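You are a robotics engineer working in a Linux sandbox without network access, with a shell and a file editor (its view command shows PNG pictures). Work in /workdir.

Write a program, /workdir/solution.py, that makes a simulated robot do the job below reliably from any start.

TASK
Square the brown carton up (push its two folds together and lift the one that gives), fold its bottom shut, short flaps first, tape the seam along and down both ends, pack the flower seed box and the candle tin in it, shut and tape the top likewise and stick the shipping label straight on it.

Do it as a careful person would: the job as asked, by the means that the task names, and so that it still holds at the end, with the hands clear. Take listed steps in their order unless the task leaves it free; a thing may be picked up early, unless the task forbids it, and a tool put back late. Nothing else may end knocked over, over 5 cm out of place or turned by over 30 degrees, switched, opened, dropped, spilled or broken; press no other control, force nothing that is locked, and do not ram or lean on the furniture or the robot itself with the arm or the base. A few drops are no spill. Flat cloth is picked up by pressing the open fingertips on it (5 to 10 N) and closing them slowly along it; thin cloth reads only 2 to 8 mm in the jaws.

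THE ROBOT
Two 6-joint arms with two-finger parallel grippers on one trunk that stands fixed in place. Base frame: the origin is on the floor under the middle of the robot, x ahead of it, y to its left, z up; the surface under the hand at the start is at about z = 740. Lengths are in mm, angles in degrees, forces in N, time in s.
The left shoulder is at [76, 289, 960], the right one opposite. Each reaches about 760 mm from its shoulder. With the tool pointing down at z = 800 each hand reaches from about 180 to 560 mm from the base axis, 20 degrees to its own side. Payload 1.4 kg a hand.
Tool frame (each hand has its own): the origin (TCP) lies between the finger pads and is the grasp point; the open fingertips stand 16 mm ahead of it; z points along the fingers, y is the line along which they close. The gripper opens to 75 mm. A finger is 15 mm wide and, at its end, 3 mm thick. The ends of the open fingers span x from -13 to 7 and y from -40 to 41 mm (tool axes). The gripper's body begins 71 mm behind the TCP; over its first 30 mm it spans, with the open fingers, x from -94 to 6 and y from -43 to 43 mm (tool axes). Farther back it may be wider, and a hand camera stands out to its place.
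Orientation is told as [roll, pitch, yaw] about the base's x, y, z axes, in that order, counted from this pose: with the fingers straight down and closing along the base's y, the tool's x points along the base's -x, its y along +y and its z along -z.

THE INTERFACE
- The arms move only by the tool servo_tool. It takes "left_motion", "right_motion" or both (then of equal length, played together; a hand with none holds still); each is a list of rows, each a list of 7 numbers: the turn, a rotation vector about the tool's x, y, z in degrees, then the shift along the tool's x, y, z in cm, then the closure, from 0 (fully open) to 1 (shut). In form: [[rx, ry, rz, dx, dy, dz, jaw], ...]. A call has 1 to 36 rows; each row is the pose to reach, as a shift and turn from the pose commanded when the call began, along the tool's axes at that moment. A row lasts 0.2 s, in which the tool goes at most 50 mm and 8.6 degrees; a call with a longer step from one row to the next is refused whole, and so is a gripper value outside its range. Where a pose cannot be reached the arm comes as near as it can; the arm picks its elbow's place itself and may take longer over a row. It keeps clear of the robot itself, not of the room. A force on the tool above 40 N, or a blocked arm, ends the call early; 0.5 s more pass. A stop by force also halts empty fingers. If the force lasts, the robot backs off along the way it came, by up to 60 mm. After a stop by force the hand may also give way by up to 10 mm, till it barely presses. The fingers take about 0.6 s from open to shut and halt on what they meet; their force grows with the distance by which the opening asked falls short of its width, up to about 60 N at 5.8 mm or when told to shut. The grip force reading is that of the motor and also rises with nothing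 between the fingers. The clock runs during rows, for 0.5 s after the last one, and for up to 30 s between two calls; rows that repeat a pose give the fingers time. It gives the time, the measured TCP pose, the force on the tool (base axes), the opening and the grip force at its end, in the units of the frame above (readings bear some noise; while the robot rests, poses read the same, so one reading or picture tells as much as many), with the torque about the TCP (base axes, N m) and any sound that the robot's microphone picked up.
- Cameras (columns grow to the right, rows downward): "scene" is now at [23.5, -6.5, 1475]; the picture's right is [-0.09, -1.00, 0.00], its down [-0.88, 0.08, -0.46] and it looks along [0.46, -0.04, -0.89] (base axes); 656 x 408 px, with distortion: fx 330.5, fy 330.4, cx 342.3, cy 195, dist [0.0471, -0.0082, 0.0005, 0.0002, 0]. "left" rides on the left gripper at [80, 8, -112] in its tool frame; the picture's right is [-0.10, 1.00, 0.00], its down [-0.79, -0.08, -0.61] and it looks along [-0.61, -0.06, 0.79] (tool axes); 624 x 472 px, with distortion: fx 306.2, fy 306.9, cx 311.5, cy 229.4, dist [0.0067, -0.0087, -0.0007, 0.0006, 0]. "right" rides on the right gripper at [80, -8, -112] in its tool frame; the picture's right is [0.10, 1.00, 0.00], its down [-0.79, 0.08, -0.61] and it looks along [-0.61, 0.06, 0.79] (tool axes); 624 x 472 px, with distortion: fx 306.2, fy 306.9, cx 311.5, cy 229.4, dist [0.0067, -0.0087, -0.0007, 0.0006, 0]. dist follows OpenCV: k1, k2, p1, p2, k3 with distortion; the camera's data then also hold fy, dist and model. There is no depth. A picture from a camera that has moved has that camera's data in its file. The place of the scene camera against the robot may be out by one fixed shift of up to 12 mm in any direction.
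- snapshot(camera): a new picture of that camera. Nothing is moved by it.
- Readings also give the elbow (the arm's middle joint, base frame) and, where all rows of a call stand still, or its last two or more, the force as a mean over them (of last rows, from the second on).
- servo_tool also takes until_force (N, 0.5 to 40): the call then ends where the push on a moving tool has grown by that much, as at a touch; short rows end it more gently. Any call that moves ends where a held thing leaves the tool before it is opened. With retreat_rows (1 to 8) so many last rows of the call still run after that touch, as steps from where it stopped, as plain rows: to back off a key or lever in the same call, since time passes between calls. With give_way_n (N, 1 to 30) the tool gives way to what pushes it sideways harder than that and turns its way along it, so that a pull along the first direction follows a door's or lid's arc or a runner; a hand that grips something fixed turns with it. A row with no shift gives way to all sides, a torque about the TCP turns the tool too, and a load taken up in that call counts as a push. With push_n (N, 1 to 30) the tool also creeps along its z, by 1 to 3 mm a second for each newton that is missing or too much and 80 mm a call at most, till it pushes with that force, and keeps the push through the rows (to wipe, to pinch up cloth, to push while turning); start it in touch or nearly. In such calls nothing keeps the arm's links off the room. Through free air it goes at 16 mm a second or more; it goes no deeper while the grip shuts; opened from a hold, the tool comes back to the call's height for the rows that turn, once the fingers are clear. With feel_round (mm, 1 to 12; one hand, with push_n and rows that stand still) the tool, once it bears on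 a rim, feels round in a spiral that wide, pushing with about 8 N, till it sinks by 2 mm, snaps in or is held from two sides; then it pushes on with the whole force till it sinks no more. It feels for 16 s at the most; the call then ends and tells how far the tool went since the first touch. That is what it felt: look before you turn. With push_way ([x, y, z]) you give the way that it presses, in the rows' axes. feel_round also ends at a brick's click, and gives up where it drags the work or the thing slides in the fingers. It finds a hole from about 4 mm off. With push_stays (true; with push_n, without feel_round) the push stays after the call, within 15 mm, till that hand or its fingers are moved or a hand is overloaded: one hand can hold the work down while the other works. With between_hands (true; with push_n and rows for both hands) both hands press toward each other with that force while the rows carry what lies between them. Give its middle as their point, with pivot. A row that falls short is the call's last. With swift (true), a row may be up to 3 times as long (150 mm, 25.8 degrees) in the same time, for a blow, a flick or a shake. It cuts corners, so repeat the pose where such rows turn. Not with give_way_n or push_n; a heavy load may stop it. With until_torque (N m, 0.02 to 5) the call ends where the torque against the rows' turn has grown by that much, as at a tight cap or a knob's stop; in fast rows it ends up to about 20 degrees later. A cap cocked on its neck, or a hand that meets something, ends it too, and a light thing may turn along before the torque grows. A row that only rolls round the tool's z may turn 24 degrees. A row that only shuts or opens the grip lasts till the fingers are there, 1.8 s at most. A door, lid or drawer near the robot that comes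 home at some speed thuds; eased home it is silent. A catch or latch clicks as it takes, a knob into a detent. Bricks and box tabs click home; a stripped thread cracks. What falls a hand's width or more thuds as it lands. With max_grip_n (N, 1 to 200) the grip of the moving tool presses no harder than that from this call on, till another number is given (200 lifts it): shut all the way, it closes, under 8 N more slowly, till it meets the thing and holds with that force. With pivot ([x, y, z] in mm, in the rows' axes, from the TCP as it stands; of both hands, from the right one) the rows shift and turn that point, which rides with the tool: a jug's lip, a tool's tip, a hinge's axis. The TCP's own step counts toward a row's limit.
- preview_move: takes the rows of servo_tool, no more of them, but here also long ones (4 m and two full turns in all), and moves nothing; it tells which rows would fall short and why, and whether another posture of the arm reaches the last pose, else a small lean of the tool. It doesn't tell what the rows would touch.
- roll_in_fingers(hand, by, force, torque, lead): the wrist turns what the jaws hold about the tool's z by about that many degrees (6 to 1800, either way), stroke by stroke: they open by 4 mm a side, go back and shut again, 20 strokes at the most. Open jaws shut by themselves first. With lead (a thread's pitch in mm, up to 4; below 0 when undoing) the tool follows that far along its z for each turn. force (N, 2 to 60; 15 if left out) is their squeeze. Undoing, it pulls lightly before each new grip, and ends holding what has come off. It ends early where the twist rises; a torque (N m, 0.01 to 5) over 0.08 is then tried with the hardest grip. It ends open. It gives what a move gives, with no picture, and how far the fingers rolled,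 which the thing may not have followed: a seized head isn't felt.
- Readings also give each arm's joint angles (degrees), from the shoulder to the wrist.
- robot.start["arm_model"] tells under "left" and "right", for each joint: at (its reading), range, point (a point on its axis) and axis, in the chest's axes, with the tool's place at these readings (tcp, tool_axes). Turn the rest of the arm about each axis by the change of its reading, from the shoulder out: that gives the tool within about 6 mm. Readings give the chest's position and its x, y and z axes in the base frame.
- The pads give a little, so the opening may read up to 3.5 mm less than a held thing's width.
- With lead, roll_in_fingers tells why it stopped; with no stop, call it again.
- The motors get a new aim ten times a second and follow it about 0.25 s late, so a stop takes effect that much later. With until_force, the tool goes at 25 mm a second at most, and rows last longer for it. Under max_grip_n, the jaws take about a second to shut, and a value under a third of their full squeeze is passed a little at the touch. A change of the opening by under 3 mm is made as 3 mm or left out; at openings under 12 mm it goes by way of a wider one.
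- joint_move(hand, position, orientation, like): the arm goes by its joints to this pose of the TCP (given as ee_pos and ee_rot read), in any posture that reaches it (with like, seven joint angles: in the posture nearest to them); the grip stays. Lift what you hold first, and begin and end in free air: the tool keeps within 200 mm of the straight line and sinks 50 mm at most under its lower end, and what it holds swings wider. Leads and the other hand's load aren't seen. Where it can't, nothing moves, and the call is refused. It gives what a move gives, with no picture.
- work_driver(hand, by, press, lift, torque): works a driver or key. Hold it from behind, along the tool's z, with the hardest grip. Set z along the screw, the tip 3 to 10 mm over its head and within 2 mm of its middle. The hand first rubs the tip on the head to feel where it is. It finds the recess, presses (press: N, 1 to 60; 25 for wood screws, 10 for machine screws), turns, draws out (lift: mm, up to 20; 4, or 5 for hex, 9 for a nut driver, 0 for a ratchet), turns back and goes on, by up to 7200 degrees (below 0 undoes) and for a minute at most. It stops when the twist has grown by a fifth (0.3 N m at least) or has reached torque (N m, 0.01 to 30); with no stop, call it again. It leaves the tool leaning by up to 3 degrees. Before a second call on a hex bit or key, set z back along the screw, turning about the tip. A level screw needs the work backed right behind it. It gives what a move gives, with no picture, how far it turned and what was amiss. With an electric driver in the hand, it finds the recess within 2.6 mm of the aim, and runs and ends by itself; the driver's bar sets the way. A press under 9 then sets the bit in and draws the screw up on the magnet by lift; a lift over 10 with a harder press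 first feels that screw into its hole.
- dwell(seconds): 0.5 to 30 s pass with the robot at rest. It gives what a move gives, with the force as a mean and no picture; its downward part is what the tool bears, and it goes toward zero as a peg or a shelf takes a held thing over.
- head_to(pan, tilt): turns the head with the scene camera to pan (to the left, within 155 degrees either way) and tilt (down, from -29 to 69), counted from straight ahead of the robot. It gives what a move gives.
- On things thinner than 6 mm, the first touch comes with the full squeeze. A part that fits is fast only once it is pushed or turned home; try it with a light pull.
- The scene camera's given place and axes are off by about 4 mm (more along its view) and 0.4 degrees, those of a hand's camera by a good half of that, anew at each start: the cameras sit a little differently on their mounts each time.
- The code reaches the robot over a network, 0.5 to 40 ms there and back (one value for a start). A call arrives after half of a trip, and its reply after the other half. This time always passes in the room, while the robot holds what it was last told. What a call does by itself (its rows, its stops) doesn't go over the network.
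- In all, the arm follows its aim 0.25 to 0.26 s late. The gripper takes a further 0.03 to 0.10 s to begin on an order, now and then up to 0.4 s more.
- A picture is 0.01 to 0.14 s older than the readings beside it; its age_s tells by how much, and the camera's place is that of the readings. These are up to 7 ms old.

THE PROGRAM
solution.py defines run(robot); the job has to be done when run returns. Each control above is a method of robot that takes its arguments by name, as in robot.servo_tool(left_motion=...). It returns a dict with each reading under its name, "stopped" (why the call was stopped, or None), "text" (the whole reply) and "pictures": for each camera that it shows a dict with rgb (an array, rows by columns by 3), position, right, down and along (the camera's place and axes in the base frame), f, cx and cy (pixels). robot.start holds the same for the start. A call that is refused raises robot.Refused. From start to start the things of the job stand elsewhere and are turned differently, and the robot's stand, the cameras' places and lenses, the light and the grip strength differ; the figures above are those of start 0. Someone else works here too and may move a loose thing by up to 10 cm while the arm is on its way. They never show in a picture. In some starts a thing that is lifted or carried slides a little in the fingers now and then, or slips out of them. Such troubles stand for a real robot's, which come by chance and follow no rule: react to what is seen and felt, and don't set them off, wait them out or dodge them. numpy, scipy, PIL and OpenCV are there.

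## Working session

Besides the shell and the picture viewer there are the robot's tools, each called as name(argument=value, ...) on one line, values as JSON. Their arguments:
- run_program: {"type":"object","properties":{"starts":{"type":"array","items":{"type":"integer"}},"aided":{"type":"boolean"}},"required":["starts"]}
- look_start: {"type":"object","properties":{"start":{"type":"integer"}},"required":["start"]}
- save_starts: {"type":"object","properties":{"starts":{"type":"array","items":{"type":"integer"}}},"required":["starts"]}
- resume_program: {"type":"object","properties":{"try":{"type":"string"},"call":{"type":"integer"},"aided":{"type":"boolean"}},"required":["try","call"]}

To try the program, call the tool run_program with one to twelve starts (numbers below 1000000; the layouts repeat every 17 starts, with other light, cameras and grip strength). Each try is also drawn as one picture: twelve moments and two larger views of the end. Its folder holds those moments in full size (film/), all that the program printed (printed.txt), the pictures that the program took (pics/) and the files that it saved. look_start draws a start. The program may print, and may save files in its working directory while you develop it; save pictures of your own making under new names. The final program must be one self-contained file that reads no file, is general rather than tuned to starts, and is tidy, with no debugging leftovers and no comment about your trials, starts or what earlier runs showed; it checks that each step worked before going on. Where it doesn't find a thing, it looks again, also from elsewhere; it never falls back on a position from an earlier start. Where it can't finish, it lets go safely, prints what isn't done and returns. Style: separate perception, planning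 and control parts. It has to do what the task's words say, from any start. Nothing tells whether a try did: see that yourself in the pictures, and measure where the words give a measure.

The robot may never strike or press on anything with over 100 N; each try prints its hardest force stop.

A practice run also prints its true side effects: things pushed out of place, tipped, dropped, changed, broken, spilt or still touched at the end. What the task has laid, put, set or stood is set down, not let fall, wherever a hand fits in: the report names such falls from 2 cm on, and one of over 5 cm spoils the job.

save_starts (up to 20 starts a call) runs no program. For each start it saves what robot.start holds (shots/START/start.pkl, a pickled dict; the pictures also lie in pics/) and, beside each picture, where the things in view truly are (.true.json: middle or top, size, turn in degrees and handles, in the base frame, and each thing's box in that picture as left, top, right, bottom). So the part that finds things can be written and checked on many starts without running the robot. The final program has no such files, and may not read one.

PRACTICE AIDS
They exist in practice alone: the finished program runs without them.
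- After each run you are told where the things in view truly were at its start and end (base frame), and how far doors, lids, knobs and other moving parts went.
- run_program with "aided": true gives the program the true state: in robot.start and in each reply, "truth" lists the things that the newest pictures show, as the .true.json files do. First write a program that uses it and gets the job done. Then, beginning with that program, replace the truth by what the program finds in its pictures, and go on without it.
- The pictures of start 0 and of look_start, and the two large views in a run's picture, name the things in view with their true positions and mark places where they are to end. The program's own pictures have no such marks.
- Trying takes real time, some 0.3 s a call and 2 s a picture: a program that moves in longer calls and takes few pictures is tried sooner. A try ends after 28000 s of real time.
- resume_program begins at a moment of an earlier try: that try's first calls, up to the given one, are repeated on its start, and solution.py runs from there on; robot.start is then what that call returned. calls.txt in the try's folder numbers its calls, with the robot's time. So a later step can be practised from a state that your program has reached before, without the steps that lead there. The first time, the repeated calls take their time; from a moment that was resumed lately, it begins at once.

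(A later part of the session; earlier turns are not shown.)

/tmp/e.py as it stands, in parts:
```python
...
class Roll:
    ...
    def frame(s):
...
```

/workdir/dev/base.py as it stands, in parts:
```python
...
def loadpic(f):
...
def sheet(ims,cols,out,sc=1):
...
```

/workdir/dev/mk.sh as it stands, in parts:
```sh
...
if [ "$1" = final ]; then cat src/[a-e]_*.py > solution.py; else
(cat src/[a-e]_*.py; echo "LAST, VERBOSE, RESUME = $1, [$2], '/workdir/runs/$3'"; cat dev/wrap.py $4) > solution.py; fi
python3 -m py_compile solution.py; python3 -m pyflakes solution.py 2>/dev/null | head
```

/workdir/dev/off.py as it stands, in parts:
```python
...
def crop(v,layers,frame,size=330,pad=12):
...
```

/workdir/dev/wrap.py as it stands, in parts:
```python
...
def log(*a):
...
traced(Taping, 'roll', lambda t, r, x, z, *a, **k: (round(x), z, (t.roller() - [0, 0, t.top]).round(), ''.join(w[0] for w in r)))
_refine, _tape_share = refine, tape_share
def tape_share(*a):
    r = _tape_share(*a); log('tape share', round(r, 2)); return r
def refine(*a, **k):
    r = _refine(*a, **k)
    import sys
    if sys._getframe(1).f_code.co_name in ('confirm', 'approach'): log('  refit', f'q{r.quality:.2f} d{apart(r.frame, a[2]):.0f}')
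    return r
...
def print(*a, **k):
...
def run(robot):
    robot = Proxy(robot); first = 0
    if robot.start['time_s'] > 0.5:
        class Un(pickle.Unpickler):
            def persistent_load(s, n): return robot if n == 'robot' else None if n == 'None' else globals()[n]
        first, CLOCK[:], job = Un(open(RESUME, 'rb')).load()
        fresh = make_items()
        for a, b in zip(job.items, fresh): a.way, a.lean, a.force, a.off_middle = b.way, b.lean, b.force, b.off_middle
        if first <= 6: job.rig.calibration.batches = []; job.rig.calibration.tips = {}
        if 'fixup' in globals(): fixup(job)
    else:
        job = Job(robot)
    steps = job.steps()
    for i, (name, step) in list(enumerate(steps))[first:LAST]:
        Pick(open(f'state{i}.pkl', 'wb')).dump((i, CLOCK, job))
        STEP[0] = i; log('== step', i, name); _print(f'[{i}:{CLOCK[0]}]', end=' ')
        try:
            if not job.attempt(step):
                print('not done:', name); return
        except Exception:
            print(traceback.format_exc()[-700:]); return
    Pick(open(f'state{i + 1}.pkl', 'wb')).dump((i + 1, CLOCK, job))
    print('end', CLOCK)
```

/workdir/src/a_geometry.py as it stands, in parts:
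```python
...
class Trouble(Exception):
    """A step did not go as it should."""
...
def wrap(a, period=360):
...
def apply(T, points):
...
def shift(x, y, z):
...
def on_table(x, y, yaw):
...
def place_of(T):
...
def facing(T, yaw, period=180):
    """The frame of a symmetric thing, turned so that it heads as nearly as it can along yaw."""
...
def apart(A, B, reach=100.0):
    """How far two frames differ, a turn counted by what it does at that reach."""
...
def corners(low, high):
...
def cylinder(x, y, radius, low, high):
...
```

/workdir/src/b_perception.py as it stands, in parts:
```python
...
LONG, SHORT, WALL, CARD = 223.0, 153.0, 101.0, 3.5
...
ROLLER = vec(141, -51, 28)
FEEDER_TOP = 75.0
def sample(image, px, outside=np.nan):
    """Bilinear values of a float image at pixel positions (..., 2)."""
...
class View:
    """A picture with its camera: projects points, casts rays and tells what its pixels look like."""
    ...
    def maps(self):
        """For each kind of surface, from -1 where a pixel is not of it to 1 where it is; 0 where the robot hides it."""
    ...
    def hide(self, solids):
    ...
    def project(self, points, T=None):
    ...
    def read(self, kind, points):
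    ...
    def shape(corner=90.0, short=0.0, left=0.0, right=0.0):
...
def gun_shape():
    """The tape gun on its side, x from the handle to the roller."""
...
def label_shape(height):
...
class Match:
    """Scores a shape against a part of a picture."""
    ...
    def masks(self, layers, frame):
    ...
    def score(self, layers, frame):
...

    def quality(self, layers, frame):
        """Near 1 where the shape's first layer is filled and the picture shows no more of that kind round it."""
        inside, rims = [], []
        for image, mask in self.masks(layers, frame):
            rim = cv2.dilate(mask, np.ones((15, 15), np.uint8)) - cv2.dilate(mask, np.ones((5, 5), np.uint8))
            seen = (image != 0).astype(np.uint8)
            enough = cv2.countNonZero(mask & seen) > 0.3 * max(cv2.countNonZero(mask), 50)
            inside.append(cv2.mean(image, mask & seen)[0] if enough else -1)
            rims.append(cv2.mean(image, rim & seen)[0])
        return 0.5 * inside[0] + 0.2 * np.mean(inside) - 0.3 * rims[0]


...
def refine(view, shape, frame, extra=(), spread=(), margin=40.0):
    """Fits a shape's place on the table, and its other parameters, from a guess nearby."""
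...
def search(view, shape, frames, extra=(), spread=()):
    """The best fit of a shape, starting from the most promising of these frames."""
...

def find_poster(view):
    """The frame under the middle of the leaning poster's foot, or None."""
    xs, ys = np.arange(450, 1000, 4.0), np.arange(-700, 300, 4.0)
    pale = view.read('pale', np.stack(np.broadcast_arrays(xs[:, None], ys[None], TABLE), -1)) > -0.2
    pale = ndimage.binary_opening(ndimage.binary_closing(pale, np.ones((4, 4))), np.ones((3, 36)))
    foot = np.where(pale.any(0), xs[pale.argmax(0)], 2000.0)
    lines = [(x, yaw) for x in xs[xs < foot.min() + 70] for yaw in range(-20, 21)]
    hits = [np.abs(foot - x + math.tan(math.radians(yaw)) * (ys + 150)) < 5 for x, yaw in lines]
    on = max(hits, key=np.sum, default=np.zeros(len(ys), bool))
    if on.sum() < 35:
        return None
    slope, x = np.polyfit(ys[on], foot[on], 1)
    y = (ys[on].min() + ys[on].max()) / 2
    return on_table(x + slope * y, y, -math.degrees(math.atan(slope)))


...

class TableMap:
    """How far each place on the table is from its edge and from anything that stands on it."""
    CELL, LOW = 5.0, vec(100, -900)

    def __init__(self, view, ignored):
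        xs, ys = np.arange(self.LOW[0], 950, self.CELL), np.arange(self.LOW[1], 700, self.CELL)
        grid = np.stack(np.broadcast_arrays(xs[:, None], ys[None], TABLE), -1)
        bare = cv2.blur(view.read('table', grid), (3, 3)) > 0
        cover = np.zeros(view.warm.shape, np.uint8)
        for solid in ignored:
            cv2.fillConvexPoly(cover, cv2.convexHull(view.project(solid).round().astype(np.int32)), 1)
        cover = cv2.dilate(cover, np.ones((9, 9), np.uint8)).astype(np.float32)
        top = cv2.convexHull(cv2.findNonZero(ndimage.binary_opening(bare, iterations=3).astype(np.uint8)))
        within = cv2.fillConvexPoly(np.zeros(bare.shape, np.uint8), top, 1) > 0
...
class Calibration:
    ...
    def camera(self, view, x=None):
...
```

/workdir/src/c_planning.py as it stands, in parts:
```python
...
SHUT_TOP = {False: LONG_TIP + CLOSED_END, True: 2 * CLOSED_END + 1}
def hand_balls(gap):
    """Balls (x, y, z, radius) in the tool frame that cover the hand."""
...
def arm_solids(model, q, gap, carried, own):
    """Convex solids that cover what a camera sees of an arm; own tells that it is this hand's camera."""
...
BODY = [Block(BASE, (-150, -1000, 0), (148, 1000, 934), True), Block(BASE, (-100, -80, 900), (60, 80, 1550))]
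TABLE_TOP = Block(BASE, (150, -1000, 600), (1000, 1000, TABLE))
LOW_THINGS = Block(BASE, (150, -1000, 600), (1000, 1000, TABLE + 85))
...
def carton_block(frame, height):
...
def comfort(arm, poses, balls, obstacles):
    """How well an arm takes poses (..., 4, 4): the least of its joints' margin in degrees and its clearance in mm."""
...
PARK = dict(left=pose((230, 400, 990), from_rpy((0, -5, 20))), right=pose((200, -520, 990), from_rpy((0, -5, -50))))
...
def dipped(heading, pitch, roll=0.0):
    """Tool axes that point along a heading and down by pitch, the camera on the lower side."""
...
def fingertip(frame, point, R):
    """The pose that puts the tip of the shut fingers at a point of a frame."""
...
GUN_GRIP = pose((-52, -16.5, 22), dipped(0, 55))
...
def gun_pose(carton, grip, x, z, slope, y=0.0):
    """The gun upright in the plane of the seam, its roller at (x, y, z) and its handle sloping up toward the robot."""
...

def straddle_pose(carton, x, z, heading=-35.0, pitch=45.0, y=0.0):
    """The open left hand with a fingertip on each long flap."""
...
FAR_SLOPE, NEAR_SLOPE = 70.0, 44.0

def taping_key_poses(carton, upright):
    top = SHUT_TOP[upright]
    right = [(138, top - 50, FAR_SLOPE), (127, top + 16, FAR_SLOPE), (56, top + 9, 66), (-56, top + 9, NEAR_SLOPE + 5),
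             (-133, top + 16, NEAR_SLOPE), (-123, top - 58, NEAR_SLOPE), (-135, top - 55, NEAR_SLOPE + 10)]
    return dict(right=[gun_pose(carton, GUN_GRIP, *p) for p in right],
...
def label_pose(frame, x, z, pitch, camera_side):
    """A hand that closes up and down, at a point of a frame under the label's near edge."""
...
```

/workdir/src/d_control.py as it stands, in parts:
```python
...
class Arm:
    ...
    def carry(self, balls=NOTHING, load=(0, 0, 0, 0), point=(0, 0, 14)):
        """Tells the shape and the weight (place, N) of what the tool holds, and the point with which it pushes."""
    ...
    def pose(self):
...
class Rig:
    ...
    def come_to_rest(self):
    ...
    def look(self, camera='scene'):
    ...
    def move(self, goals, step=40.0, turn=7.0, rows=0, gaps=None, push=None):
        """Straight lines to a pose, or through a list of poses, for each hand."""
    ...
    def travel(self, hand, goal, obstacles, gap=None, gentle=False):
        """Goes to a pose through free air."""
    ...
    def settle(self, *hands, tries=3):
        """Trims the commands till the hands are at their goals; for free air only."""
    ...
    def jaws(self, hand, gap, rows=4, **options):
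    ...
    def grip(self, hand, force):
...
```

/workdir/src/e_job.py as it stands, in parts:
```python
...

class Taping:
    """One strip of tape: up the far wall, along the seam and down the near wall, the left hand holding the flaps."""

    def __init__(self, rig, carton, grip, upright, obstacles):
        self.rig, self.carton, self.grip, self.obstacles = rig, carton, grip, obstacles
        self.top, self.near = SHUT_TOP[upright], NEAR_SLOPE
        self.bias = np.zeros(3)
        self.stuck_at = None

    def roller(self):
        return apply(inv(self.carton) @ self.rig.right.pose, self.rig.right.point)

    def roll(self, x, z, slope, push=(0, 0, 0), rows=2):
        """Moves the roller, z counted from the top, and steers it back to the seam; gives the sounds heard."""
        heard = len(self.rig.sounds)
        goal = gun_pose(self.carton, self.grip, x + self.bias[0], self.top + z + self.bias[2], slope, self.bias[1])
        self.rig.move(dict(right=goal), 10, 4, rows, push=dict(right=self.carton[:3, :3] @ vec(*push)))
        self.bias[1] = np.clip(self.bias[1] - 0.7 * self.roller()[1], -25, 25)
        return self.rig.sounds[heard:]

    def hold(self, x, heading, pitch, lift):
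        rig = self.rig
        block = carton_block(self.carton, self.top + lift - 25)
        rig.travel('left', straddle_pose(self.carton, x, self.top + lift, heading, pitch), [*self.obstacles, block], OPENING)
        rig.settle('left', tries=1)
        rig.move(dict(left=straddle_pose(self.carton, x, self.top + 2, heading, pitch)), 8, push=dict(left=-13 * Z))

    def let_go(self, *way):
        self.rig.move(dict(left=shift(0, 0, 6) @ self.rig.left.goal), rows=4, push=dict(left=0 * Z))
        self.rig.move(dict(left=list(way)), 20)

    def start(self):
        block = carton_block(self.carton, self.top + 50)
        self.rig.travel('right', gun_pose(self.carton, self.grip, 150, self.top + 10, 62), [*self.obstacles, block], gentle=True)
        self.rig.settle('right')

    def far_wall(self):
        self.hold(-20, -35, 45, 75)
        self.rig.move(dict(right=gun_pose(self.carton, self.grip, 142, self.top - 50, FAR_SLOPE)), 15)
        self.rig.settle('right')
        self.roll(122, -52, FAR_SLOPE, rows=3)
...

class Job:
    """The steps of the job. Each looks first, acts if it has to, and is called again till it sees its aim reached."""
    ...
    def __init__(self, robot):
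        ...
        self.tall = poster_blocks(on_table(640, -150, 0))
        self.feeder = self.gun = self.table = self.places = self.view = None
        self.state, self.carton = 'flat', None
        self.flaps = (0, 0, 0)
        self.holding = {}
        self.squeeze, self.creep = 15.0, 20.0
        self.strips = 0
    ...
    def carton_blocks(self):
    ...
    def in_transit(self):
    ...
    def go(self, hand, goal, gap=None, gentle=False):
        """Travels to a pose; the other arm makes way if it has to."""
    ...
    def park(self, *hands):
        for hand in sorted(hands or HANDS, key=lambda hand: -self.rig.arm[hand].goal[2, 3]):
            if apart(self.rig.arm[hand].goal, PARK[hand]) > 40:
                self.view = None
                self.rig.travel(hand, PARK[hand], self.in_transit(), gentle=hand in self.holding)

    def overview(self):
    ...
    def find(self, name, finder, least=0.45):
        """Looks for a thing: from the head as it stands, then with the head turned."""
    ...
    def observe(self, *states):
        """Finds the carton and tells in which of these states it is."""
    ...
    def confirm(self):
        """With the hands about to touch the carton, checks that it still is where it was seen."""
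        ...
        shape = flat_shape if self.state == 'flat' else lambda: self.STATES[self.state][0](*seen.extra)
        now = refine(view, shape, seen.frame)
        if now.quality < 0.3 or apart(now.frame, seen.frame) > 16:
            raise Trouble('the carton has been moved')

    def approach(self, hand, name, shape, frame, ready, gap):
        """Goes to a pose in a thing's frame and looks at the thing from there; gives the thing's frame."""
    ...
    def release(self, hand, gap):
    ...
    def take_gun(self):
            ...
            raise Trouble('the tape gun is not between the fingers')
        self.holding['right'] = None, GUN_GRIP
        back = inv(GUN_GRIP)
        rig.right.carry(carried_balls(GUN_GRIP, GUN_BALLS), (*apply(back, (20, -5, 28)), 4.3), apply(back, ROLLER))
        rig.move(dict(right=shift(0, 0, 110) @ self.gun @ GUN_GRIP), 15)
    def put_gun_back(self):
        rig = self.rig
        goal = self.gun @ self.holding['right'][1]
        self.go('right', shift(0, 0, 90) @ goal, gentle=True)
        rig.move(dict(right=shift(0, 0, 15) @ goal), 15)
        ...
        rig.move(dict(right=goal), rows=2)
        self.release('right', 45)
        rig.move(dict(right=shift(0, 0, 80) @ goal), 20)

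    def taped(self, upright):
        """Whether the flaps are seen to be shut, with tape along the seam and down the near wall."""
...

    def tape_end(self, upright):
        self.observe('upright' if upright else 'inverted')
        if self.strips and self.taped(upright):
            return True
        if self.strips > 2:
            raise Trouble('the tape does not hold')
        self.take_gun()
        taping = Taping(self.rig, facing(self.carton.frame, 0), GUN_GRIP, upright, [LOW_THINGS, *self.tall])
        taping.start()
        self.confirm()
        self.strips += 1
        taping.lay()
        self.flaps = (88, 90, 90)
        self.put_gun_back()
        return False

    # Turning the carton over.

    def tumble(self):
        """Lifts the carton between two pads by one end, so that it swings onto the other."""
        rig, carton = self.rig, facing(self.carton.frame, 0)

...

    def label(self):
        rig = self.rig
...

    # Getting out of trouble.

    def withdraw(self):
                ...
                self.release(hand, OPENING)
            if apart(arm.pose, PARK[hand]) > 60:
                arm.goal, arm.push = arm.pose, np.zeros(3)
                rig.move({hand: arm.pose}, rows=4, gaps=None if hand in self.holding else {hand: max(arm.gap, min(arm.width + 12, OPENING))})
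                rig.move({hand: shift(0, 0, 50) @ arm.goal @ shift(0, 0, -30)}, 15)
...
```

View /workdir/tmp/o.png

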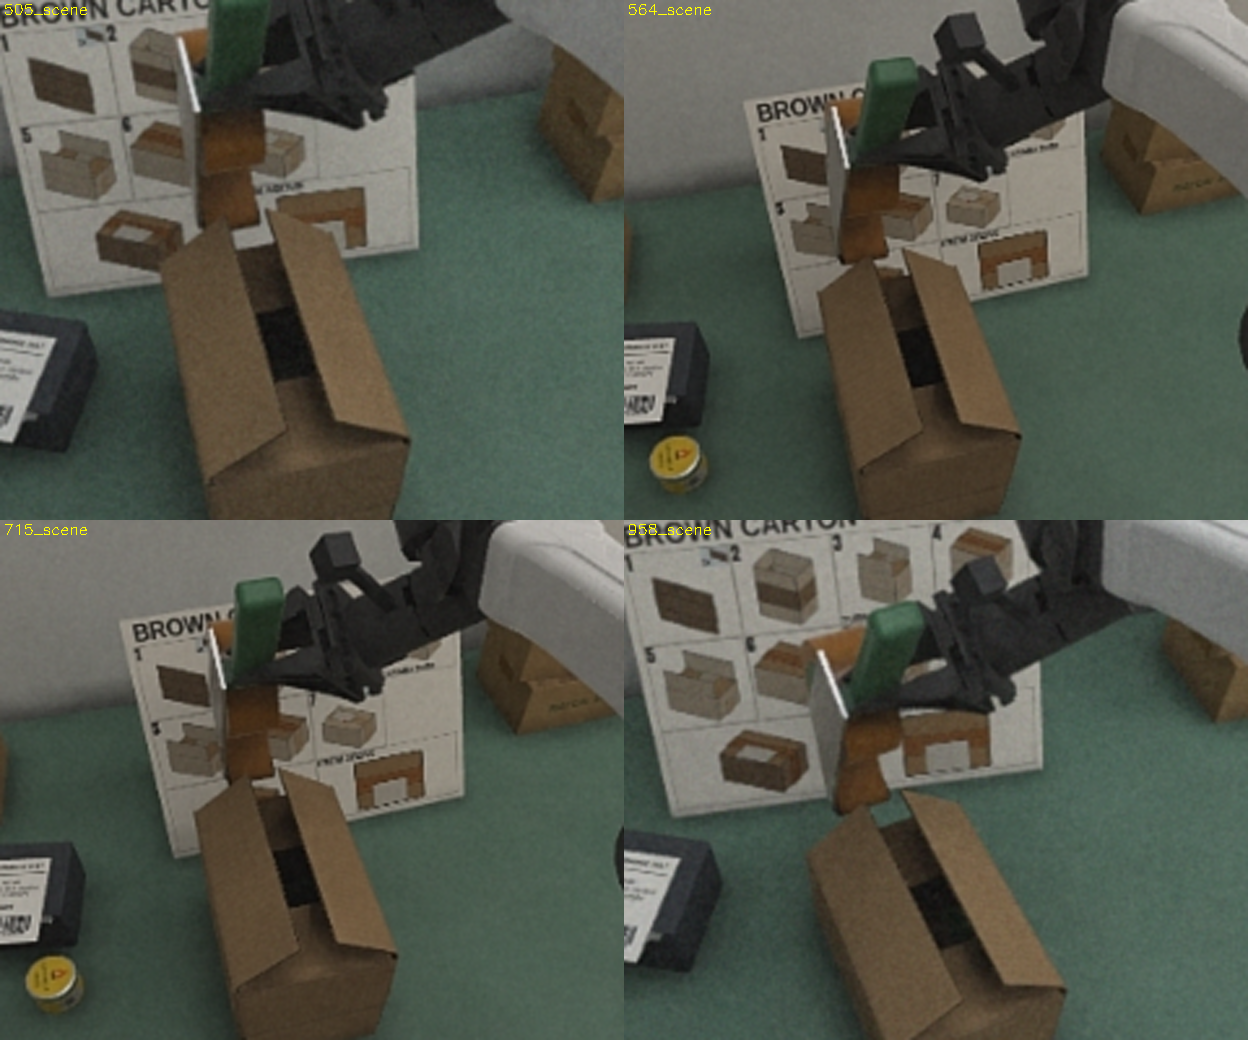

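```bash
cd /workdir
python3 - <<'E'
import re
p='src/b_perception.py'; s=open(p).read()
s=s.replace('''def find_poster(view):''','''def find_roller(view, empty, gun):
    """How far the upright gun's roller is from where that frame puts it, or None; empty is the same view without it."""
    view.hidden |= (cv2.dilate(empty.maps['card'], np.ones((3, 3))) > 0) & (np.abs(view.tones - empty.tones).max(0) < 0.22)
    roller = apply(gun, ROLLER)
    sight = pose(roller, aim(roller - view.T[:3, 3], gun[:3, 2]))
    tape = [np.vstack([cylinder(*ROLLER[:2], 12, 5, 53), corners((25, -45, 5), (26, -44, 53))])]
    layers = dict(card=[apply(inv(sight) @ gun, solid) for solid in tape])
    match = Match(view, lambda: layers, sight, 50)
    frames = [sight @ shift(x, y, 0) for x in range(-40, 41, 5) for y in range(-25, 26, 5)]
    seen = refine(view, lambda: layers, max(frames, key=lambda frame: match.score(layers, frame)))
    return seen.frame[:3, 3] - roller if seen.quality > 0.3 else None


def find_poster(view):''')
open(p,'w').write(s)
E
cat >> dev/off.py <<'E'
class _Un(pickle.Unpickler):
    def persistent_load(s, n): return None if n in ('robot', 'None') else globals()[n]
def loadjob(f): return _Un(open('/workdir/runs/' + f, 'rb')).load()[2]
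def sceneview(job, f):
    v = View(loadpic('/workdir/runs/' + f), 'scene'); v.T = job.rig.calibration.camera(v); return v
E
grep -h "find carton" runs/063_start0/log.txt | tail -2;  grep -h "find carton" runs/063_start15/log.txt | tail -4; grep -h "find carton" runs/066_start0/log.txt | head -1
```

```text
440 532s find carton [ 429.  -104.5   -0.1] [90. 85. 54. 49.] q0.68
611 666s find carton [ 429.1 -103.6   -0.2] [90. 87. 88. 86.] q0.78
473 558s find carton [ 425.3 -105.8    0. ] [90. 86. 58. 54.] q0.73
500 580s find carton [ 425.9 -106.     0.1] [90. 86. 58. 55.] q0.73
649 702s find carton [ 426.  -106.5    0. ] [90. 85. 59. 55.] q0.73
820 837s find carton [ 426.3 -104.8    0.4] [89. 87. 74. 85.] q0.79
870 957s find carton [ 418.1 -127.9    7.8] [91. 88. 50. 51.] q0.75
```

```bash
cd /workdir; cat > tmp/rf.py <<'E'
exec(open('dev/off.py').read())
ims=[]
for run,st,a,b,c,up in (('063_start0',10,472,505,(429,-104.5,-.1),0),('063_start15',9,533,564,(425.9,-106,.1),0),('063_start15',9,685,715,(426,-106.5,0),0),('066_start0',15,923,958,(418.1,-127.9,7.8),1)):
    job=loadjob(f'{run}/state{st}.pkl'); e=sceneview(job,f'{run}/pics/{a}_scene.png'); v=sceneview(job,f'{run}/pics/{b}_scene.png')
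    K=on_table(*c); tool=gun_pose(K,GUN_GRIP,150,SHUT_TOP[bool(up)]+10,62); gun=tool@inv(GUN_GRIP)
    arm=job.rig.right; v.hide(arm_solids(arm.model,arm.model.ik(tool),21,NOTHING,False))
    _r=refine
    def refine(*x,**k):
        global S,L; S=_r(*x,**k); L=x[1](); return S
    t=time.time(); d=find_roller(v,e,gun); refine=_r
    print(run,d,None if d is None else gun[:3,:3].T@d,S.quality,time.time()-t)
    ims.append(crop(v,L,S.frame,300,16))
    v.rgb=np.repeat(np.uint8(127+127*v.maps['card'])[...,None],3,2); ims.append(crop(v,L,S.frame,300,16))
sheet(ims,4,'tmp/o.png')
E
python3 tmp/rf.py
```

```text
063_start0 [17.3  5.  16.6] [-6.5 23.1 -5.1] 0.5594759039200767 0.12531518936157227
063_start15 [21.3  9.6 19.4] [-7.1 27.9 -9.6] 0.588359564382315 0.06387948989868164
063_start15 [20.2  5.2 19. ] [-7.3 26.8 -5.2] 0.5646705606284801 0.06194710731506348
066_start0 [17.3  0.8 14.9] [-5.  22.2  1.6] 0.5113944144497679 0.06806755065917969
```

View /workdir/tmp/o.png

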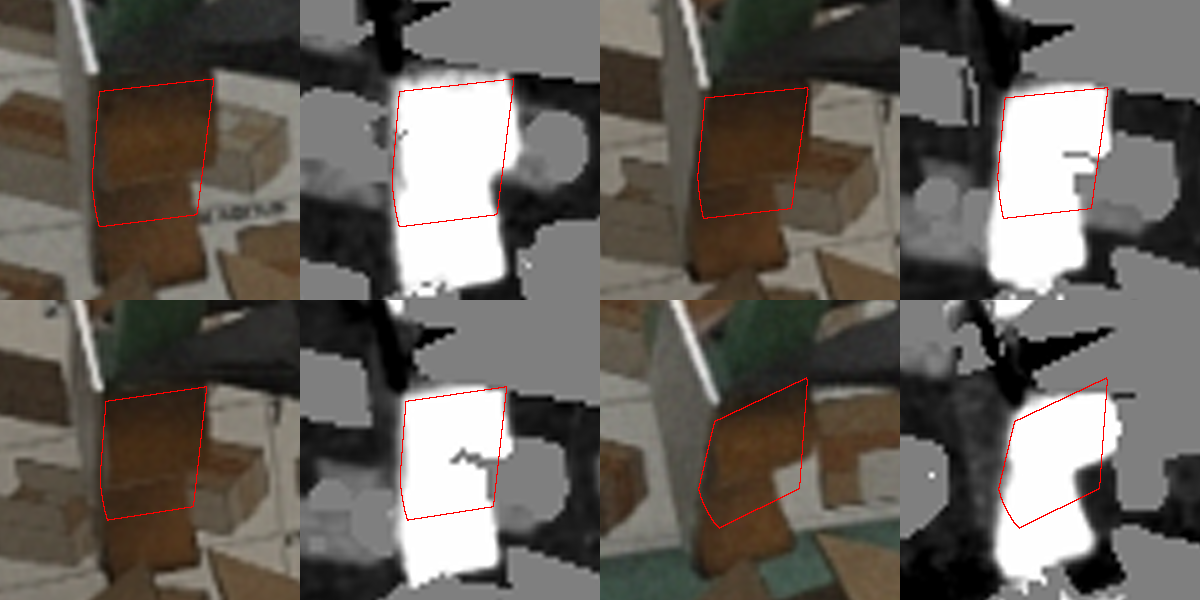

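```bash
cd /workdir; python3 - <<'E'
p='src/b_perception.py'; s=open(p).read()
s=s.replace('''    tape = [np.vstack([cylinder(*ROLLER[:2], 12, 5, 53), corners((25, -45, 5), (26, -44, 53))])]
''','''    tape = [np.vstack([cylinder(*ROLLER[:2], 12, 5, 53), cylinder(85, -10, 1, 5, 53)]), gun_shape()['card'][0]]
''')
open(p,'w').write(s)
E
python3 tmp/rf.py
```

```text
063_start0 [-4.5  9.6 -6. ] [ 3.2 -6.8 -9.6] 0.5435484040278197 0.12899184226989746
063_start15 [-3.6 22.7 -7.2] [  4.7  -6.6 -22.7] 0.5181343664123899 0.08066272735595703
063_start15 [-3.5 11.  -5.3] [  3.   -5.6 -11. ] 0.5336090004183806 0.07814788818359375
066_start0 [-1.2  9.1 -2.4] [ 2.1 -1.1 -9.2] 0.37941434625628145 0.08767819404602051
```

View /workdir/tmp/o.png

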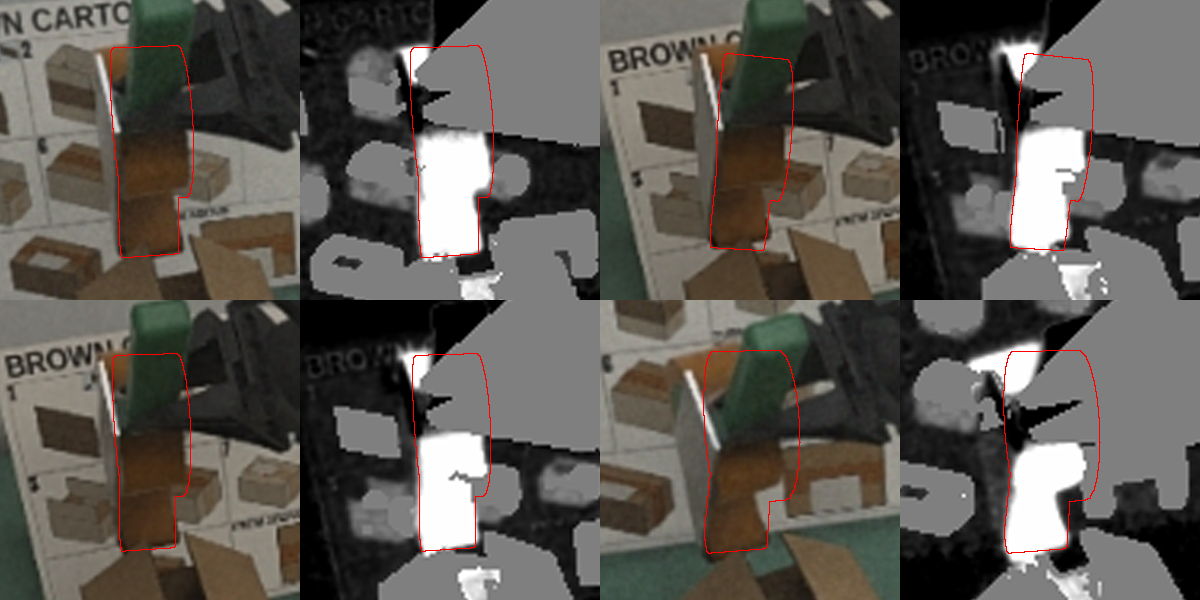

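```bash
cd /workdir; for e in "105, -15" "120, -15" "135, -15"; do sed -i "s/cylinder([0-9]*, -1[05], 1, 5, 53)/cylinder($e, 1, 5, 53)/" src/b_perception.py; echo $e; python3 tmp/rf.py | cut -c1-75; done; cat dev/rl.sh dev/lg.sh; dev/rl.sh 063_start0 10; dev/rl.sh 066_start0 15
```

```text
105, -15
063_start0 [-4.7  9.  -6.1] [ 3.2 -7.  -9. ] 0.5457116387075416 0.117066621
063_start15 [-3.1 22.4 -6.7] [  4.4  -5.8 -22.4] 0.5117772341641675 0.07839
063_start15 [-3.2 10.9 -4.9] [  2.8  -5.1 -10.9] 0.5355197566770419 0.07624
066_start0 [-0.8  8.1 -1.9] [ 1.8 -0.7 -8.2] 0.3825734447775597 0.079063415
120, -15
063_start0 [-4.6  9.  -6. ] [ 3.1 -6.9 -9. ] 0.5481881594155926 0.095590591
063_start15 [-3.2 21.9 -6.6] [  4.4  -5.9 -21.9] 0.5083771253024815 0.07778
063_start15 [-3.2 10.1 -4.8] [  2.7  -5.1 -10.1] 0.5352257404540077 0.07026
066_start0 [-1.1  8.7 -2.2] [ 2.  -0.9 -8.8] 0.38797478519786377 0.08081769
135, -15
063_start0 [-4.6  8.7 -6. ] [ 3.1 -6.9 -8.7] 0.5479993319377859 0.098188400
063_start15 [-2.  20.9 -5.4] [  3.8  -4.3 -20.9] 0.5030266854667761 0.07746
063_start15 [-3.5 10.1 -5. ] [  2.8  -5.4 -10.1] 0.531425104696078 0.071034
066_start0 [-1.1  8.2 -2.2] [ 1.9 -1.  -8.3] 0.3896622670998544 0.082195758
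#!/bin/bash
/workdir/dev/lg.sh $1 $2 $2 | grep -E ' roll |!!' | awk '{$1="";$2="";$3=""; print}' | sed -E 's/^ +//; s/ \[/[/; s/-0([] ])/0\1/g' | tr '\n' ';' | cut -c1-${3:-2600}; echo
#!/bin/bash
# lg.sh run [from step] [to step]: compact log
awk -v a="${2:-0}" -v b="${3:-99}" '/== step/{s=$5} s>=a && s<=b' /workdir/runs/$1*/log.txt | sed -E 's/ +/ /g; s/\[ /[/g; s/\. / /g; s/\.\]/]/g' | awk '{k=$0; sub(/^[0-9]+ [0-9]+s /,"",k); if(k!=p) print; p=k}' | cut -c1-200
122 -52[129 1 -50];125 -52[125 2 -45] r;125 -42[124 -2 -37] r;125 -32[124 -1 -28];125 -22[124 1 -15] r;125 -12[125 2 -9];127 -10[132 -3 -2];127 16[129 2 30];102 16[102 0 16];102 9[103 0 12];102 9[102 -1 10] r;90 9[86 -1 10] r;78 9[72 -2 10] r;66 9[60 0 10];56 9[51 2 10] r;44 9[38 1 10] r;32 9[26 1 11];20 9[13 1 11] r;8 9[2 1 11];-4 9[-10 0 11] r;-16 9[-21 1 11] r;-28 9[-34 0 11];-40 9[-45 0 12] r;-52 9[-56 0 11] r;-64 9[-70 3 12];-76 9[-82 -2 12] r;-88 9[-92 -2 12] r;-100 9[-102 -2 12];-102 16[-98 -2 25];-133 16[-129 1 24];-133 -14[-131 0 -10];-120 -14[-122 1 -16];-123 -14[-118 -2 -6] r;-123 -24[-118 1 -15];-123 -34[-118 2 -26] r;-123 -44[-119 1 -35];-123 -54[-119 1 -44] r;-123 -60[-119 1 -50];-123 -60[-120 1 -56] s;-140 -55[-134 -2 -46];end[611, 666.0];

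122 -52[131 -3 -54];125 -52[125 2 -50] r;125 -42[125 0 -41] r;125 -32[125 0 -34];125 -22[125 0 -25];125 -12[125 0 -16] r;127 -10[130 -2 -11];127 16[127 0 9];102 16[103 1 11] r;102 9[107 1 11];102 9[104 1 8];90 9[90 2 9] r;78 9[76 1 9] r;66 9[66 0 9];56 9[55 0 9] r;44 9[40 -1 9] r;32 9[28 1 10];20 9[15 1 10] r;8 9[8 1 9];-4 9[-5 0 10] r;-16 9[-16 -1 10] r;-28 9[-29 -1 10];-40 9[-42 0 10] r;-52 9[-50 -1 10];-64 9[-63 -1 10] r;-76 9[-76 1 10] r;-88 9[-89 0 10];-100 9[-101 -1 11] r;-102 16[-99 -5 17];-133 16[-129 -1 19];-133 -14[-133 2 -15];-120 -14[-122 2 -17];-123 -14[-118 -4 -14] r;-123 -24[-119 -1 -21] r;-123 -34[-119 1 -28] s;-123 -44[-107 4 -30] rs;-123 -54[-107 10 -31];-123 -60[-108 12 -31];-123 -60[-109 11 -30];-123 -60[-100 -1 -29];-123 -60[-102 -1 -29];-123 -60[-103 0 -27];-123 -60[-104 3 -26];-123 -60[-105 2 -25];-140 -55[-133 -19 -48];
```

```bash
cd /workdir; sed -i "s/cylinder(135, -15, 1, 5, 53)/cylinder(115, -15, 1, 5, 53)/" src/b_perception.py
python3 - <<'E'
p='src/b_perception.py'; s=open(p).read()
a=s.index('def tape_share('); b=s.index('class TableMap')
s=s[:a]+'''def tape_length(view, carton, top):
    """How far the tape is seen to run from the far end of the seam, along it and on down the near wall."""
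    red, blue, _ = view.tones
    way = np.arange(8.0, LONG + 70, 4)
    middle = np.c_[np.maximum(LONG / 2 - way, -LONG / 2 - 2), 0 * way, top - np.maximum(way - LONG, 0)]
    on, off = (sample(0.35 * red - 0.94 * blue, view.project(apply(carton, middle[:, None] + np.outer(ys, Y))))
               for ys in ((-10, -6, 6, 10), (-52, -44, 44, 52)))
    bare = ndimage.binary_opening(~(np.median(on, 1) > np.median(off, 1) + 0.06), np.ones(4))
    return way[np.argmax(np.r_[bare[:-1], True])] - 2


'''+s[b:]
s=s.replace('''    def quality(self, layers, frame):''','''    def share_seen(self, layers, frame):
        image, mask = next(self.masks(layers, frame))
        return np.count_nonzero(image[mask > 0]) / max(cv2.countNonZero(mask), 1)

    def quality(self, layers, frame):''')
open(p,'w').write(s)

p='src/c_planning.py'; s=open(p).read()
s=s.replace('''def straddle_pose(''','''def slid_grip(grip, aside):
    """The grip that explains a roller which is that far to the side, half by a shift and half by a turn in the fingers."""
    turn = pose((0, 0, 0), ry(-math.degrees(aside / 2 / (ROLLER[0] - grip[0, 3]))))
    return inv(shift(*grip[:3, 3] + aside / 2 * Z) @ turn @ shift(*-grip[:3, 3])) @ grip


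def straddle_pose(''')
s=s.replace('''def taping_key_poses(carton, upright):
    top = SHUT_TOP[upright]
    right = [(138, top - 50, FAR_SLOPE), (127, top + 16, FAR_SLOPE), (56, top + 9, 66), (-56, top + 9, NEAR_SLOPE + 5),
''','''def top_slope(x):
    return np.interp(x, (-76, -56, 56, 112), (NEAR_SLOPE + 3, NEAR_SLOPE + 5, FAR_SLOPE - 4, FAR_SLOPE))


def taping_key_poses(carton, upright):
    top = SHUT_TOP[upright]
    right = [(138, top - 50, FAR_SLOPE), (127, top + 16, FAR_SLOPE), (56, top + 9, top_slope(56)), (-56, top + 9, top_slope(-56)),
''')
open(p,'w').write(s)

p='src/e_job.py'; s=open(p).read()
a=s.index('class Taping:'); b=s.index('class Job:')
s=s[:a]+'''class Taping:
    """One strip of tape: up the far wall, along the seam and down the near wall, the left hand holding the flaps."""

    def __init__(self, rig, carton, upright, obstacles, laid):
        self.rig, self.carton, self.obstacles = rig, carton, obstacles
        self.top, self.grip, self.bias = SHUT_TOP[upright], GUN_GRIP, np.zeros(3)
        self.stuck_at = LONG / 2 - laid

    def roller(self):
        return apply(inv(self.carton) @ self.rig.right.pose, self.rig.right.point)

    def roll(self, x, z, slope, push=(0, 0, 0), rows=2):
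        """Moves the roller, z counted from the top, and steers it back to the seam; gives the sounds heard."""
        heard = len(self.rig.sounds)
        goal = gun_pose(self.carton, self.grip, x + self.bias[0], self.top + z + self.bias[2], slope, self.bias[1])
        self.rig.move(dict(right=goal), 10, 4, rows, push=dict(right=self.carton[:3, :3] @ vec(*push)))
        self.bias[1] = np.clip(self.bias[1] - 0.7 * self.roller()[1], -25, 25)
        return self.rig.sounds[heard:]

    def hold(self, x, heading, pitch, lift):
        rig = self.rig
        block = carton_block(self.carton, self.top + lift - 25)
        rig.travel('left', straddle_pose(self.carton, x, self.top + lift, heading, pitch), [*self.obstacles, block], OPENING)
        rig.settle('left', tries=1)
        rig.move(dict(left=straddle_pose(self.carton, x, self.top + 2, heading, pitch)), 8, push=dict(left=-13 * Z))

    def let_go(self, *way):
        self.rig.move(dict(left=shift(0, 0, 6) @ self.rig.left.goal), rows=4, push=dict(left=0 * Z))
        self.rig.move(dict(left=list(way)), 20)

    def start(self, empty):
        """Brings the roller over the far end and sees where it truly is, as the gun sags and slides in the fingers."""
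        rig = self.rig
        block = carton_block(self.carton, self.top + 50)
        rig.travel('right', gun_pose(self.carton, self.grip, 150, self.top + 25, 62), [*self.obstacles, block], gentle=True)
        rig.settle('right')
        rig.come_to_rest()
        gun = rig.right.pose @ inv(self.grip)
        off = find_roller(rig.look(), empty, gun)
        if off is None:
            raise Trouble('the tape gun does not sit well in the hand')
        self.grip = slid_grip(self.grip, off @ gun[:3, 2])
        rig.right.point = apply(inv(self.grip), ROLLER)

    def far_wall(self):
        self.rig.move(dict(right=gun_pose(self.carton, self.grip, 142, self.top - 50, FAR_SLOPE)), 15)
        self.rig.settle('right')
        self.roll(122, -52, FAR_SLOPE, rows=3)
        self.roll(125, -52, FAR_SLOPE, (-4.5, 0, 0), 4)
        for z in (-42, -32, -22, -12):
            self.roll(125, z, FAR_SLOPE, (-4.5, 0, 0))
        self.bias[0] = np.clip(self.roller()[0] - 122.5, -12, 12)
        self.roll(127, -10, FAR_SLOPE, rows=4)
        self.roll(127, 16, FAR_SLOPE)

    def set_down(self, force):
        """Sets the roller on the top, a little before the tape's end."""
        x = self.stuck_at = float(np.clip(self.stuck_at + 12, -76, 102))
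        self.roll(x, 16, top_slope(x))
        self.roll(x, 9, top_slope(x))
        self.roll(x, 9, top_slope(x), (0, 0, -force), 4)
        self.bias[2] = np.clip(self.roller()[2] - self.top - 7.5, -6, 6)
        return x

    def along(self, x, end):
        """Rolls along the top; where no tape is heard to come off for a while, it goes back and presses harder."""
        force = 5.0
        while x > end:
            x = max(x - 12, end)
            if 'rip' in self.roll(x, 9, top_slope(x), (-1, 0, -force)):
                self.stuck_at = x
            elif self.stuck_at - x > 45:
                force += 2
                if force > 11:
                    raise Trouble('the tape does not come off the roll')
                self.roll(x, 18, top_slope(x), rows=3)
                x = self.set_down(force)
        return x

    def near_wall(self, slope):
        """Rolls down the near wall and tilts the gun till its blade cuts the tape."""
        self.rig.press(2, left=self.carton[:3, :3] @ vec(-3, 0, -13))
        self.roll(-102, 16, slope, rows=4)
        for x, z in ((-133, 16), (-133, -14), (-120, -14)):
            self.roll(x, z, slope)
        self.roll(-123, -14, slope, (4.5, 0, 0), 4)
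        for z, tilt in [(z, 0) for z in (-24, -34, -44, -54, -60)] + [(-60, tilt) for tilt in range(4, 25, 4)]:
            if 'snap' in self.roll(-123, z, slope + tilt, (4.5, 0, 0)):
                break
        self.roll(-140, z + 5, slope + tilt, rows=4)
        self.rig.move(dict(right=gun_pose(self.carton, self.grip, -160, self.top + 40, min(slope + tilt, 60))), 20)

    def lay(self, near_slope):
        """Lays the strip, or what is missing of it."""
        if self.stuck_at > 44:
            self.hold(-20, -35, 45, 75)
            if self.stuck_at > 100:
                self.far_wall()
            x = self.along(self.set_down(5), 56)
            self.let_go(straddle_pose(self.carton, -50, self.top + 50), straddle_pose(self.carton, -20, self.top + 80, y=150))
        else:
            x = self.set_down(5)
        x = self.along(x, -76)
        self.hold(58, -65, 40, 35)
        self.along(x, -100)
        self.near_wall(near_slope)
        self.let_go(straddle_pose(self.carton, 30, self.top + 70, -65, 40, 100))


'''+s[b:]
s=s.replace('''        self.feeder = self.gun = self.table = self.places = self.view = None
''','''        self.feeder = self.gun = self.gun_home = self.table = self.places = self.view = None
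''')
s=s.replace('''        self.holding = {}
''','''        self.holding, self.rest, self.label_hand = {}, dict(PARK), None
''')
s=s.replace('''            if apart(self.rig.arm[hand].goal, PARK[hand]) > 40:
                self.view = None
                self.rig.travel(hand, PARK[hand], self.in_transit(), gentle=hand in self.holding)''','''            if apart(self.rig.arm[hand].goal, self.rest[hand]) > 40:
                self.view = None
                self.rig.travel(hand, self.rest[hand], self.in_transit(), gentle=self.rig.arm[hand].gripping)''')
s=s.replace('''        now = refine(view, shape, seen.frame)
        if now.quality < 0.3 or apart(now.frame, seen.frame) > 16:
''','''        if Match(view, shape, seen.frame, 40).share_seen(shape(), seen.frame) < 0.4:
            return
        now = refine(view, shape, seen.frame)
        if now.quality < 0.3 or apart(now.frame, seen.frame) > 16:
''')
s=s.replace('''        self.holding['right'] = None, GUN_GRIP
''','''        self.holding['right'] = None, GUN_GRIP
        self.gun_home = self.gun if self.gun_home is None else self.gun_home
''')
s=s.replace('''        goal = self.gun @ self.holding['right'][1]
''','''        goal = self.gun_home @ GUN_GRIP
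''')
s=s.replace('''        self.release('right', 45)
''','''        self.release('right', 45)
        self.gun, self.gun_home = self.gun_home, None
''')
a=s.index('    def taped(self'); b=s.index('    # Turning the carton over.')
s=s[:a]+'''    def tape_end(self, upright):
        self.observe('upright' if upright else 'inverted')
        carton, empty = facing(self.carton.frame, 0), self.overview()
        laid = tape_length(empty, carton, SHUT_TOP[upright]) if self.strips and min(self.carton.extra[2:]) > 65 else 0
        if laid > LONG + 35 and self.gun_home is None:
            return True
        if self.strips > 3:
            raise Trouble('the tape does not hold')
        self.take_gun()
        if laid <= LONG + 35:
            taping = Taping(self.rig, carton, upright, [LOW_THINGS, *self.tall], laid)
            taping.start(empty)
            self.confirm()
            self.strips += 1
            self.flaps = (88, 75, 75)
            taping.lay(NEAR_SLOPE - 4 * (laid > LONG))
            self.flaps = (88, 90, 90)
        self.put_gun_back()
        return False

'''+s[b:]
a=s.index('    def label(self):'); b=s.index('    # Getting out of trouble.')
s=s[:a]+'''    def label_spot(self, hand):
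        """The middle of this hand's half of the carton's top."""
        return facing(self.carton.frame, 0) @ shift(0, 30 * SIDE[hand], SHUT_TOP[True])

    def take_label(self):
        """Pinches the label where it overhangs its feeder and peels it off."""
        rig = self.rig
        self.feeder = self.find('shipping label', find_feeder).frame

        def ease(hand, camera):
            edge, over = self.feeder @ shift(-57, 0, FEEDER_TOP), self.label_spot(hand) @ shift(-49, 0, 0)
            poses = [label_pose(frame, x, z, pitch, camera) for frame, x, z, pitch in
                     ((edge, -35, 30, 34), (edge, 0, 4, 27), (edge, -50, 130, 30), (over, 0, 80, 30), (over, -35, 17, 30))]
            return comfort(rig.arm[hand], np.array(poses), hand_balls(26), [TABLE_TOP, *self.tall, *self.carton_blocks(), *BODY]).min()

        hand, camera = max(product(HANDS, (1, -1)), key=lambda choice: min(ease(*choice), 8) + SIDE[choice[0]] * 0.5)
        self.feeder = self.approach(hand, 'shipping label', feeder_shape, self.feeder, label_pose(BASE, -90, FEEDER_TOP + 75, 45, camera), 26)
        edge = self.feeder @ shift(-57, 0, FEEDER_TOP)
        rig.move({hand: [label_pose(edge, -35, 30, 34, camera), label_pose(edge, -24, 6, 30, camera)]}, 20)
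        rig.settle(hand)
        rig.move({hand: label_pose(edge, 0, 4, 27, camera)}, 8)
        rig.grip(hand, 15)
        rig.move({hand: [label_pose(edge, x, z, 30, camera) for x, z in ((-5, 10), (-15, 20), (-30, 40), (-45, 70), (-50, 130))]}, 6)
        rig.arm[hand].carry(np.array([(0, 0, 60, 45.0)]))
        self.label_hand = hand, camera
        self.rest[hand] = label_pose(on_table(420, 330 * SIDE[hand], 0), 0, 240, 30, camera)

    def lay_label(self):
        """Lowers the hanging label onto the top; the other hand pins it while the first lets go, then dabs it down."""
        rig = self.rig
        hand, camera = self.label_hand
        other, spot = OTHER[hand], self.label_spot(hand)
        over = spot @ shift(-49, 0, 0)

        def dab(x, y, z):
            return fingertip(spot, (x, y, z), dipped(70 * SIDE[hand], 62))

        def press(x, y):
            rig.move({other: [dab(x, y, 20), dab(x, y, 0)]}, 10)
            rig.press(**{other: -5 * Z})

        def lift():
            rig.press(2, **{other: 0 * Z})
            rig.move({other: shift(0, 0, 20) @ rig.arm[other].goal}, 12)

        self.go(hand, label_pose(over, 0, 95, 30, camera), gentle=True)
        rig.settle(hand)
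        self.confirm()
        rig.move({hand: label_pose(over, 0, 17, 30, camera)}, 6)
        rig.arm[hand].carry()
        self.rest, self.label_hand = dict(PARK), None
        rig.travel(other, dab(35, 0, 40), self.in_transit(), 0)
        rig.settle(other)
        press(35, 0)
        rig.jaws(hand, 14)
        rig.move({hand: [label_pose(over, x, z, 30, camera) for x, z in ((-10, 16), (-20, 15), (-35, 18), (-45, 60))]}, 5)
        self.park(hand)
        for x, y in ((10, 0), (-15, 0), (-42, 22), (-42, -22), (45, -22), (45, 22)):
            lift()
            press(x, y)
        lift()

    def label(self):
        self.observe('upright')
        carton = facing(self.carton.frame, 0)
        stuck = search(self.overview(), label_shape(SHUT_TOP[True]), [carton @ shift(x, y, 0) for x in range(-40, 41, 10) for y in range(-50, 51, 10)])
        x, y, yaw = place_of(inv(carton) @ stuck.frame)
        if stuck.quality > 0.5 and abs(x) < 70 and abs(y) < 60:
            if abs(wrap(yaw, 180)) > 8:
                print('the label is not straight')
            return True
        self.lay_label() if self.label_hand else self.take_label()
        return False

'''+s[b:]
s=s.replace('''            if apart(arm.pose, PARK[hand]) > 60:
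                arm.goal, arm.push = arm.pose, np.zeros(3)
                rig.move({hand: arm.pose}, rows=4, gaps=None if hand in self.holding else {hand: max(arm.gap, min(arm.width + 12, OPENING))})''','''            if apart(arm.pose, self.rest[hand]) > 60:
                arm.goal, arm.push = arm.pose, np.zeros(3)
                keep = hand in self.holding or self.rest[hand] is not PARK[hand]
                rig.move({hand: arm.pose}, rows=4, gaps=None if keep else {hand: max(arm.gap, min(arm.width + 12, OPENING))})''')
open(p,'w').write(s)

p='dev/wrap.py'; s=open(p).read()
s=s.replace('''_refine, _tape_share = refine, tape_share
def tape_share(*a):
    r = _tape_share(*a); log('tape share', round(r, 2)); return r
''','''_refine, _tape_length, _find_roller = refine, tape_length, find_roller
def tape_length(*a):
    r = _tape_length(*a); log('tape length', round(r - LONG)); return r
def find_roller(*a):
    r = _find_roller(*a); log('roller off', r); return r
''')
s=s.replace("in ('confirm', 'approach'):","in ('confirm', 'approach', 'find_roller'):")
s=s.replace('''        if 'fixup' in globals()''','''        job.rest = dict(PARK)
        for k in ('gun_home', 'label_hand'): job.__dict__.setdefault(k, None)
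        if 'fixup' in globals()''')
open(p,'w').write(s)
E
cat > tmp/tl.py <<'E'
exec(open('dev/off.py').read())
for run,st,a,c,up in (('063_start0',10,647,(429.1,-103.6,-.2),0),('063_start15',9,858,(426.3,-104.8,.4),0),('066_start0',15,1102,None,1)):
    job=loadjob(f'{run}/state{st}.pkl'); v=sceneview(job,f'{run}/pics/{a}_scene.png')
    K=on_table(*c) if c else facing(loadjob(f'{run}/state16.pkl').carton.frame,0)
    print(tape_length(v,K,SHUT_TOP[bool(up)])-LONG)
g=slid_grip(GUN_GRIP,-20); print(apply(GUN_GRIP@inv(g),ROLLER))
E
python3 tmp/tl.py
```

```text
67.0
67.0
67.0
[141.1 -51.    8. ]
```

```bash
cd /workdir; cat > tmp/tl.py <<'E'
exec(open('dev/off.py').read())
ims=[]
for run,st,a,c,up in (('063_start0',10,647,(429.1,-103.6,-.2),0),('063_start15',9,858,(426.3,-104.8,.4),0),('066_start0',15,1102,None,1)):
    job=loadjob(f'{run}/state{st}.pkl'); v=sceneview(job,f'{run}/pics/{a}_scene.png')
    K=on_table(*c) if c else facing(loadjob(f'{run}/state16.pkl').carton.frame,0)
    top=SHUT_TOP[bool(up)]
    way = np.arange(-8.0, LONG + 100, 1); ys=np.arange(-90,91.)
    middle = np.c_[np.maximum(LONG / 2 - way, -LONG / 2 - 2), 0 * way, top - np.maximum(way - LONG, 0)]
    px=v.project(apply(K, middle[:, None] - np.outer(ys, Y))).astype(np.float32)
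    ims.append(cv2.remap(v.rgb,px[...,0],px[...,1],cv2.INTER_CUBIC))
    red,blue,_=v.tones; b=sample(0.35*red-0.94*blue,px)
    ims.append(np.repeat(np.uint8(np.clip(b*300,0,255))[...,None],3,2))
    for im in ims[-2:]: im[::20,89:92]=(255,0,0); im[231,::4]=(255,255,0)
sheet(ims,6,'tmp/o.png',1.2)
E
python3 tmp/tl.py
```

```text
(no output)
```

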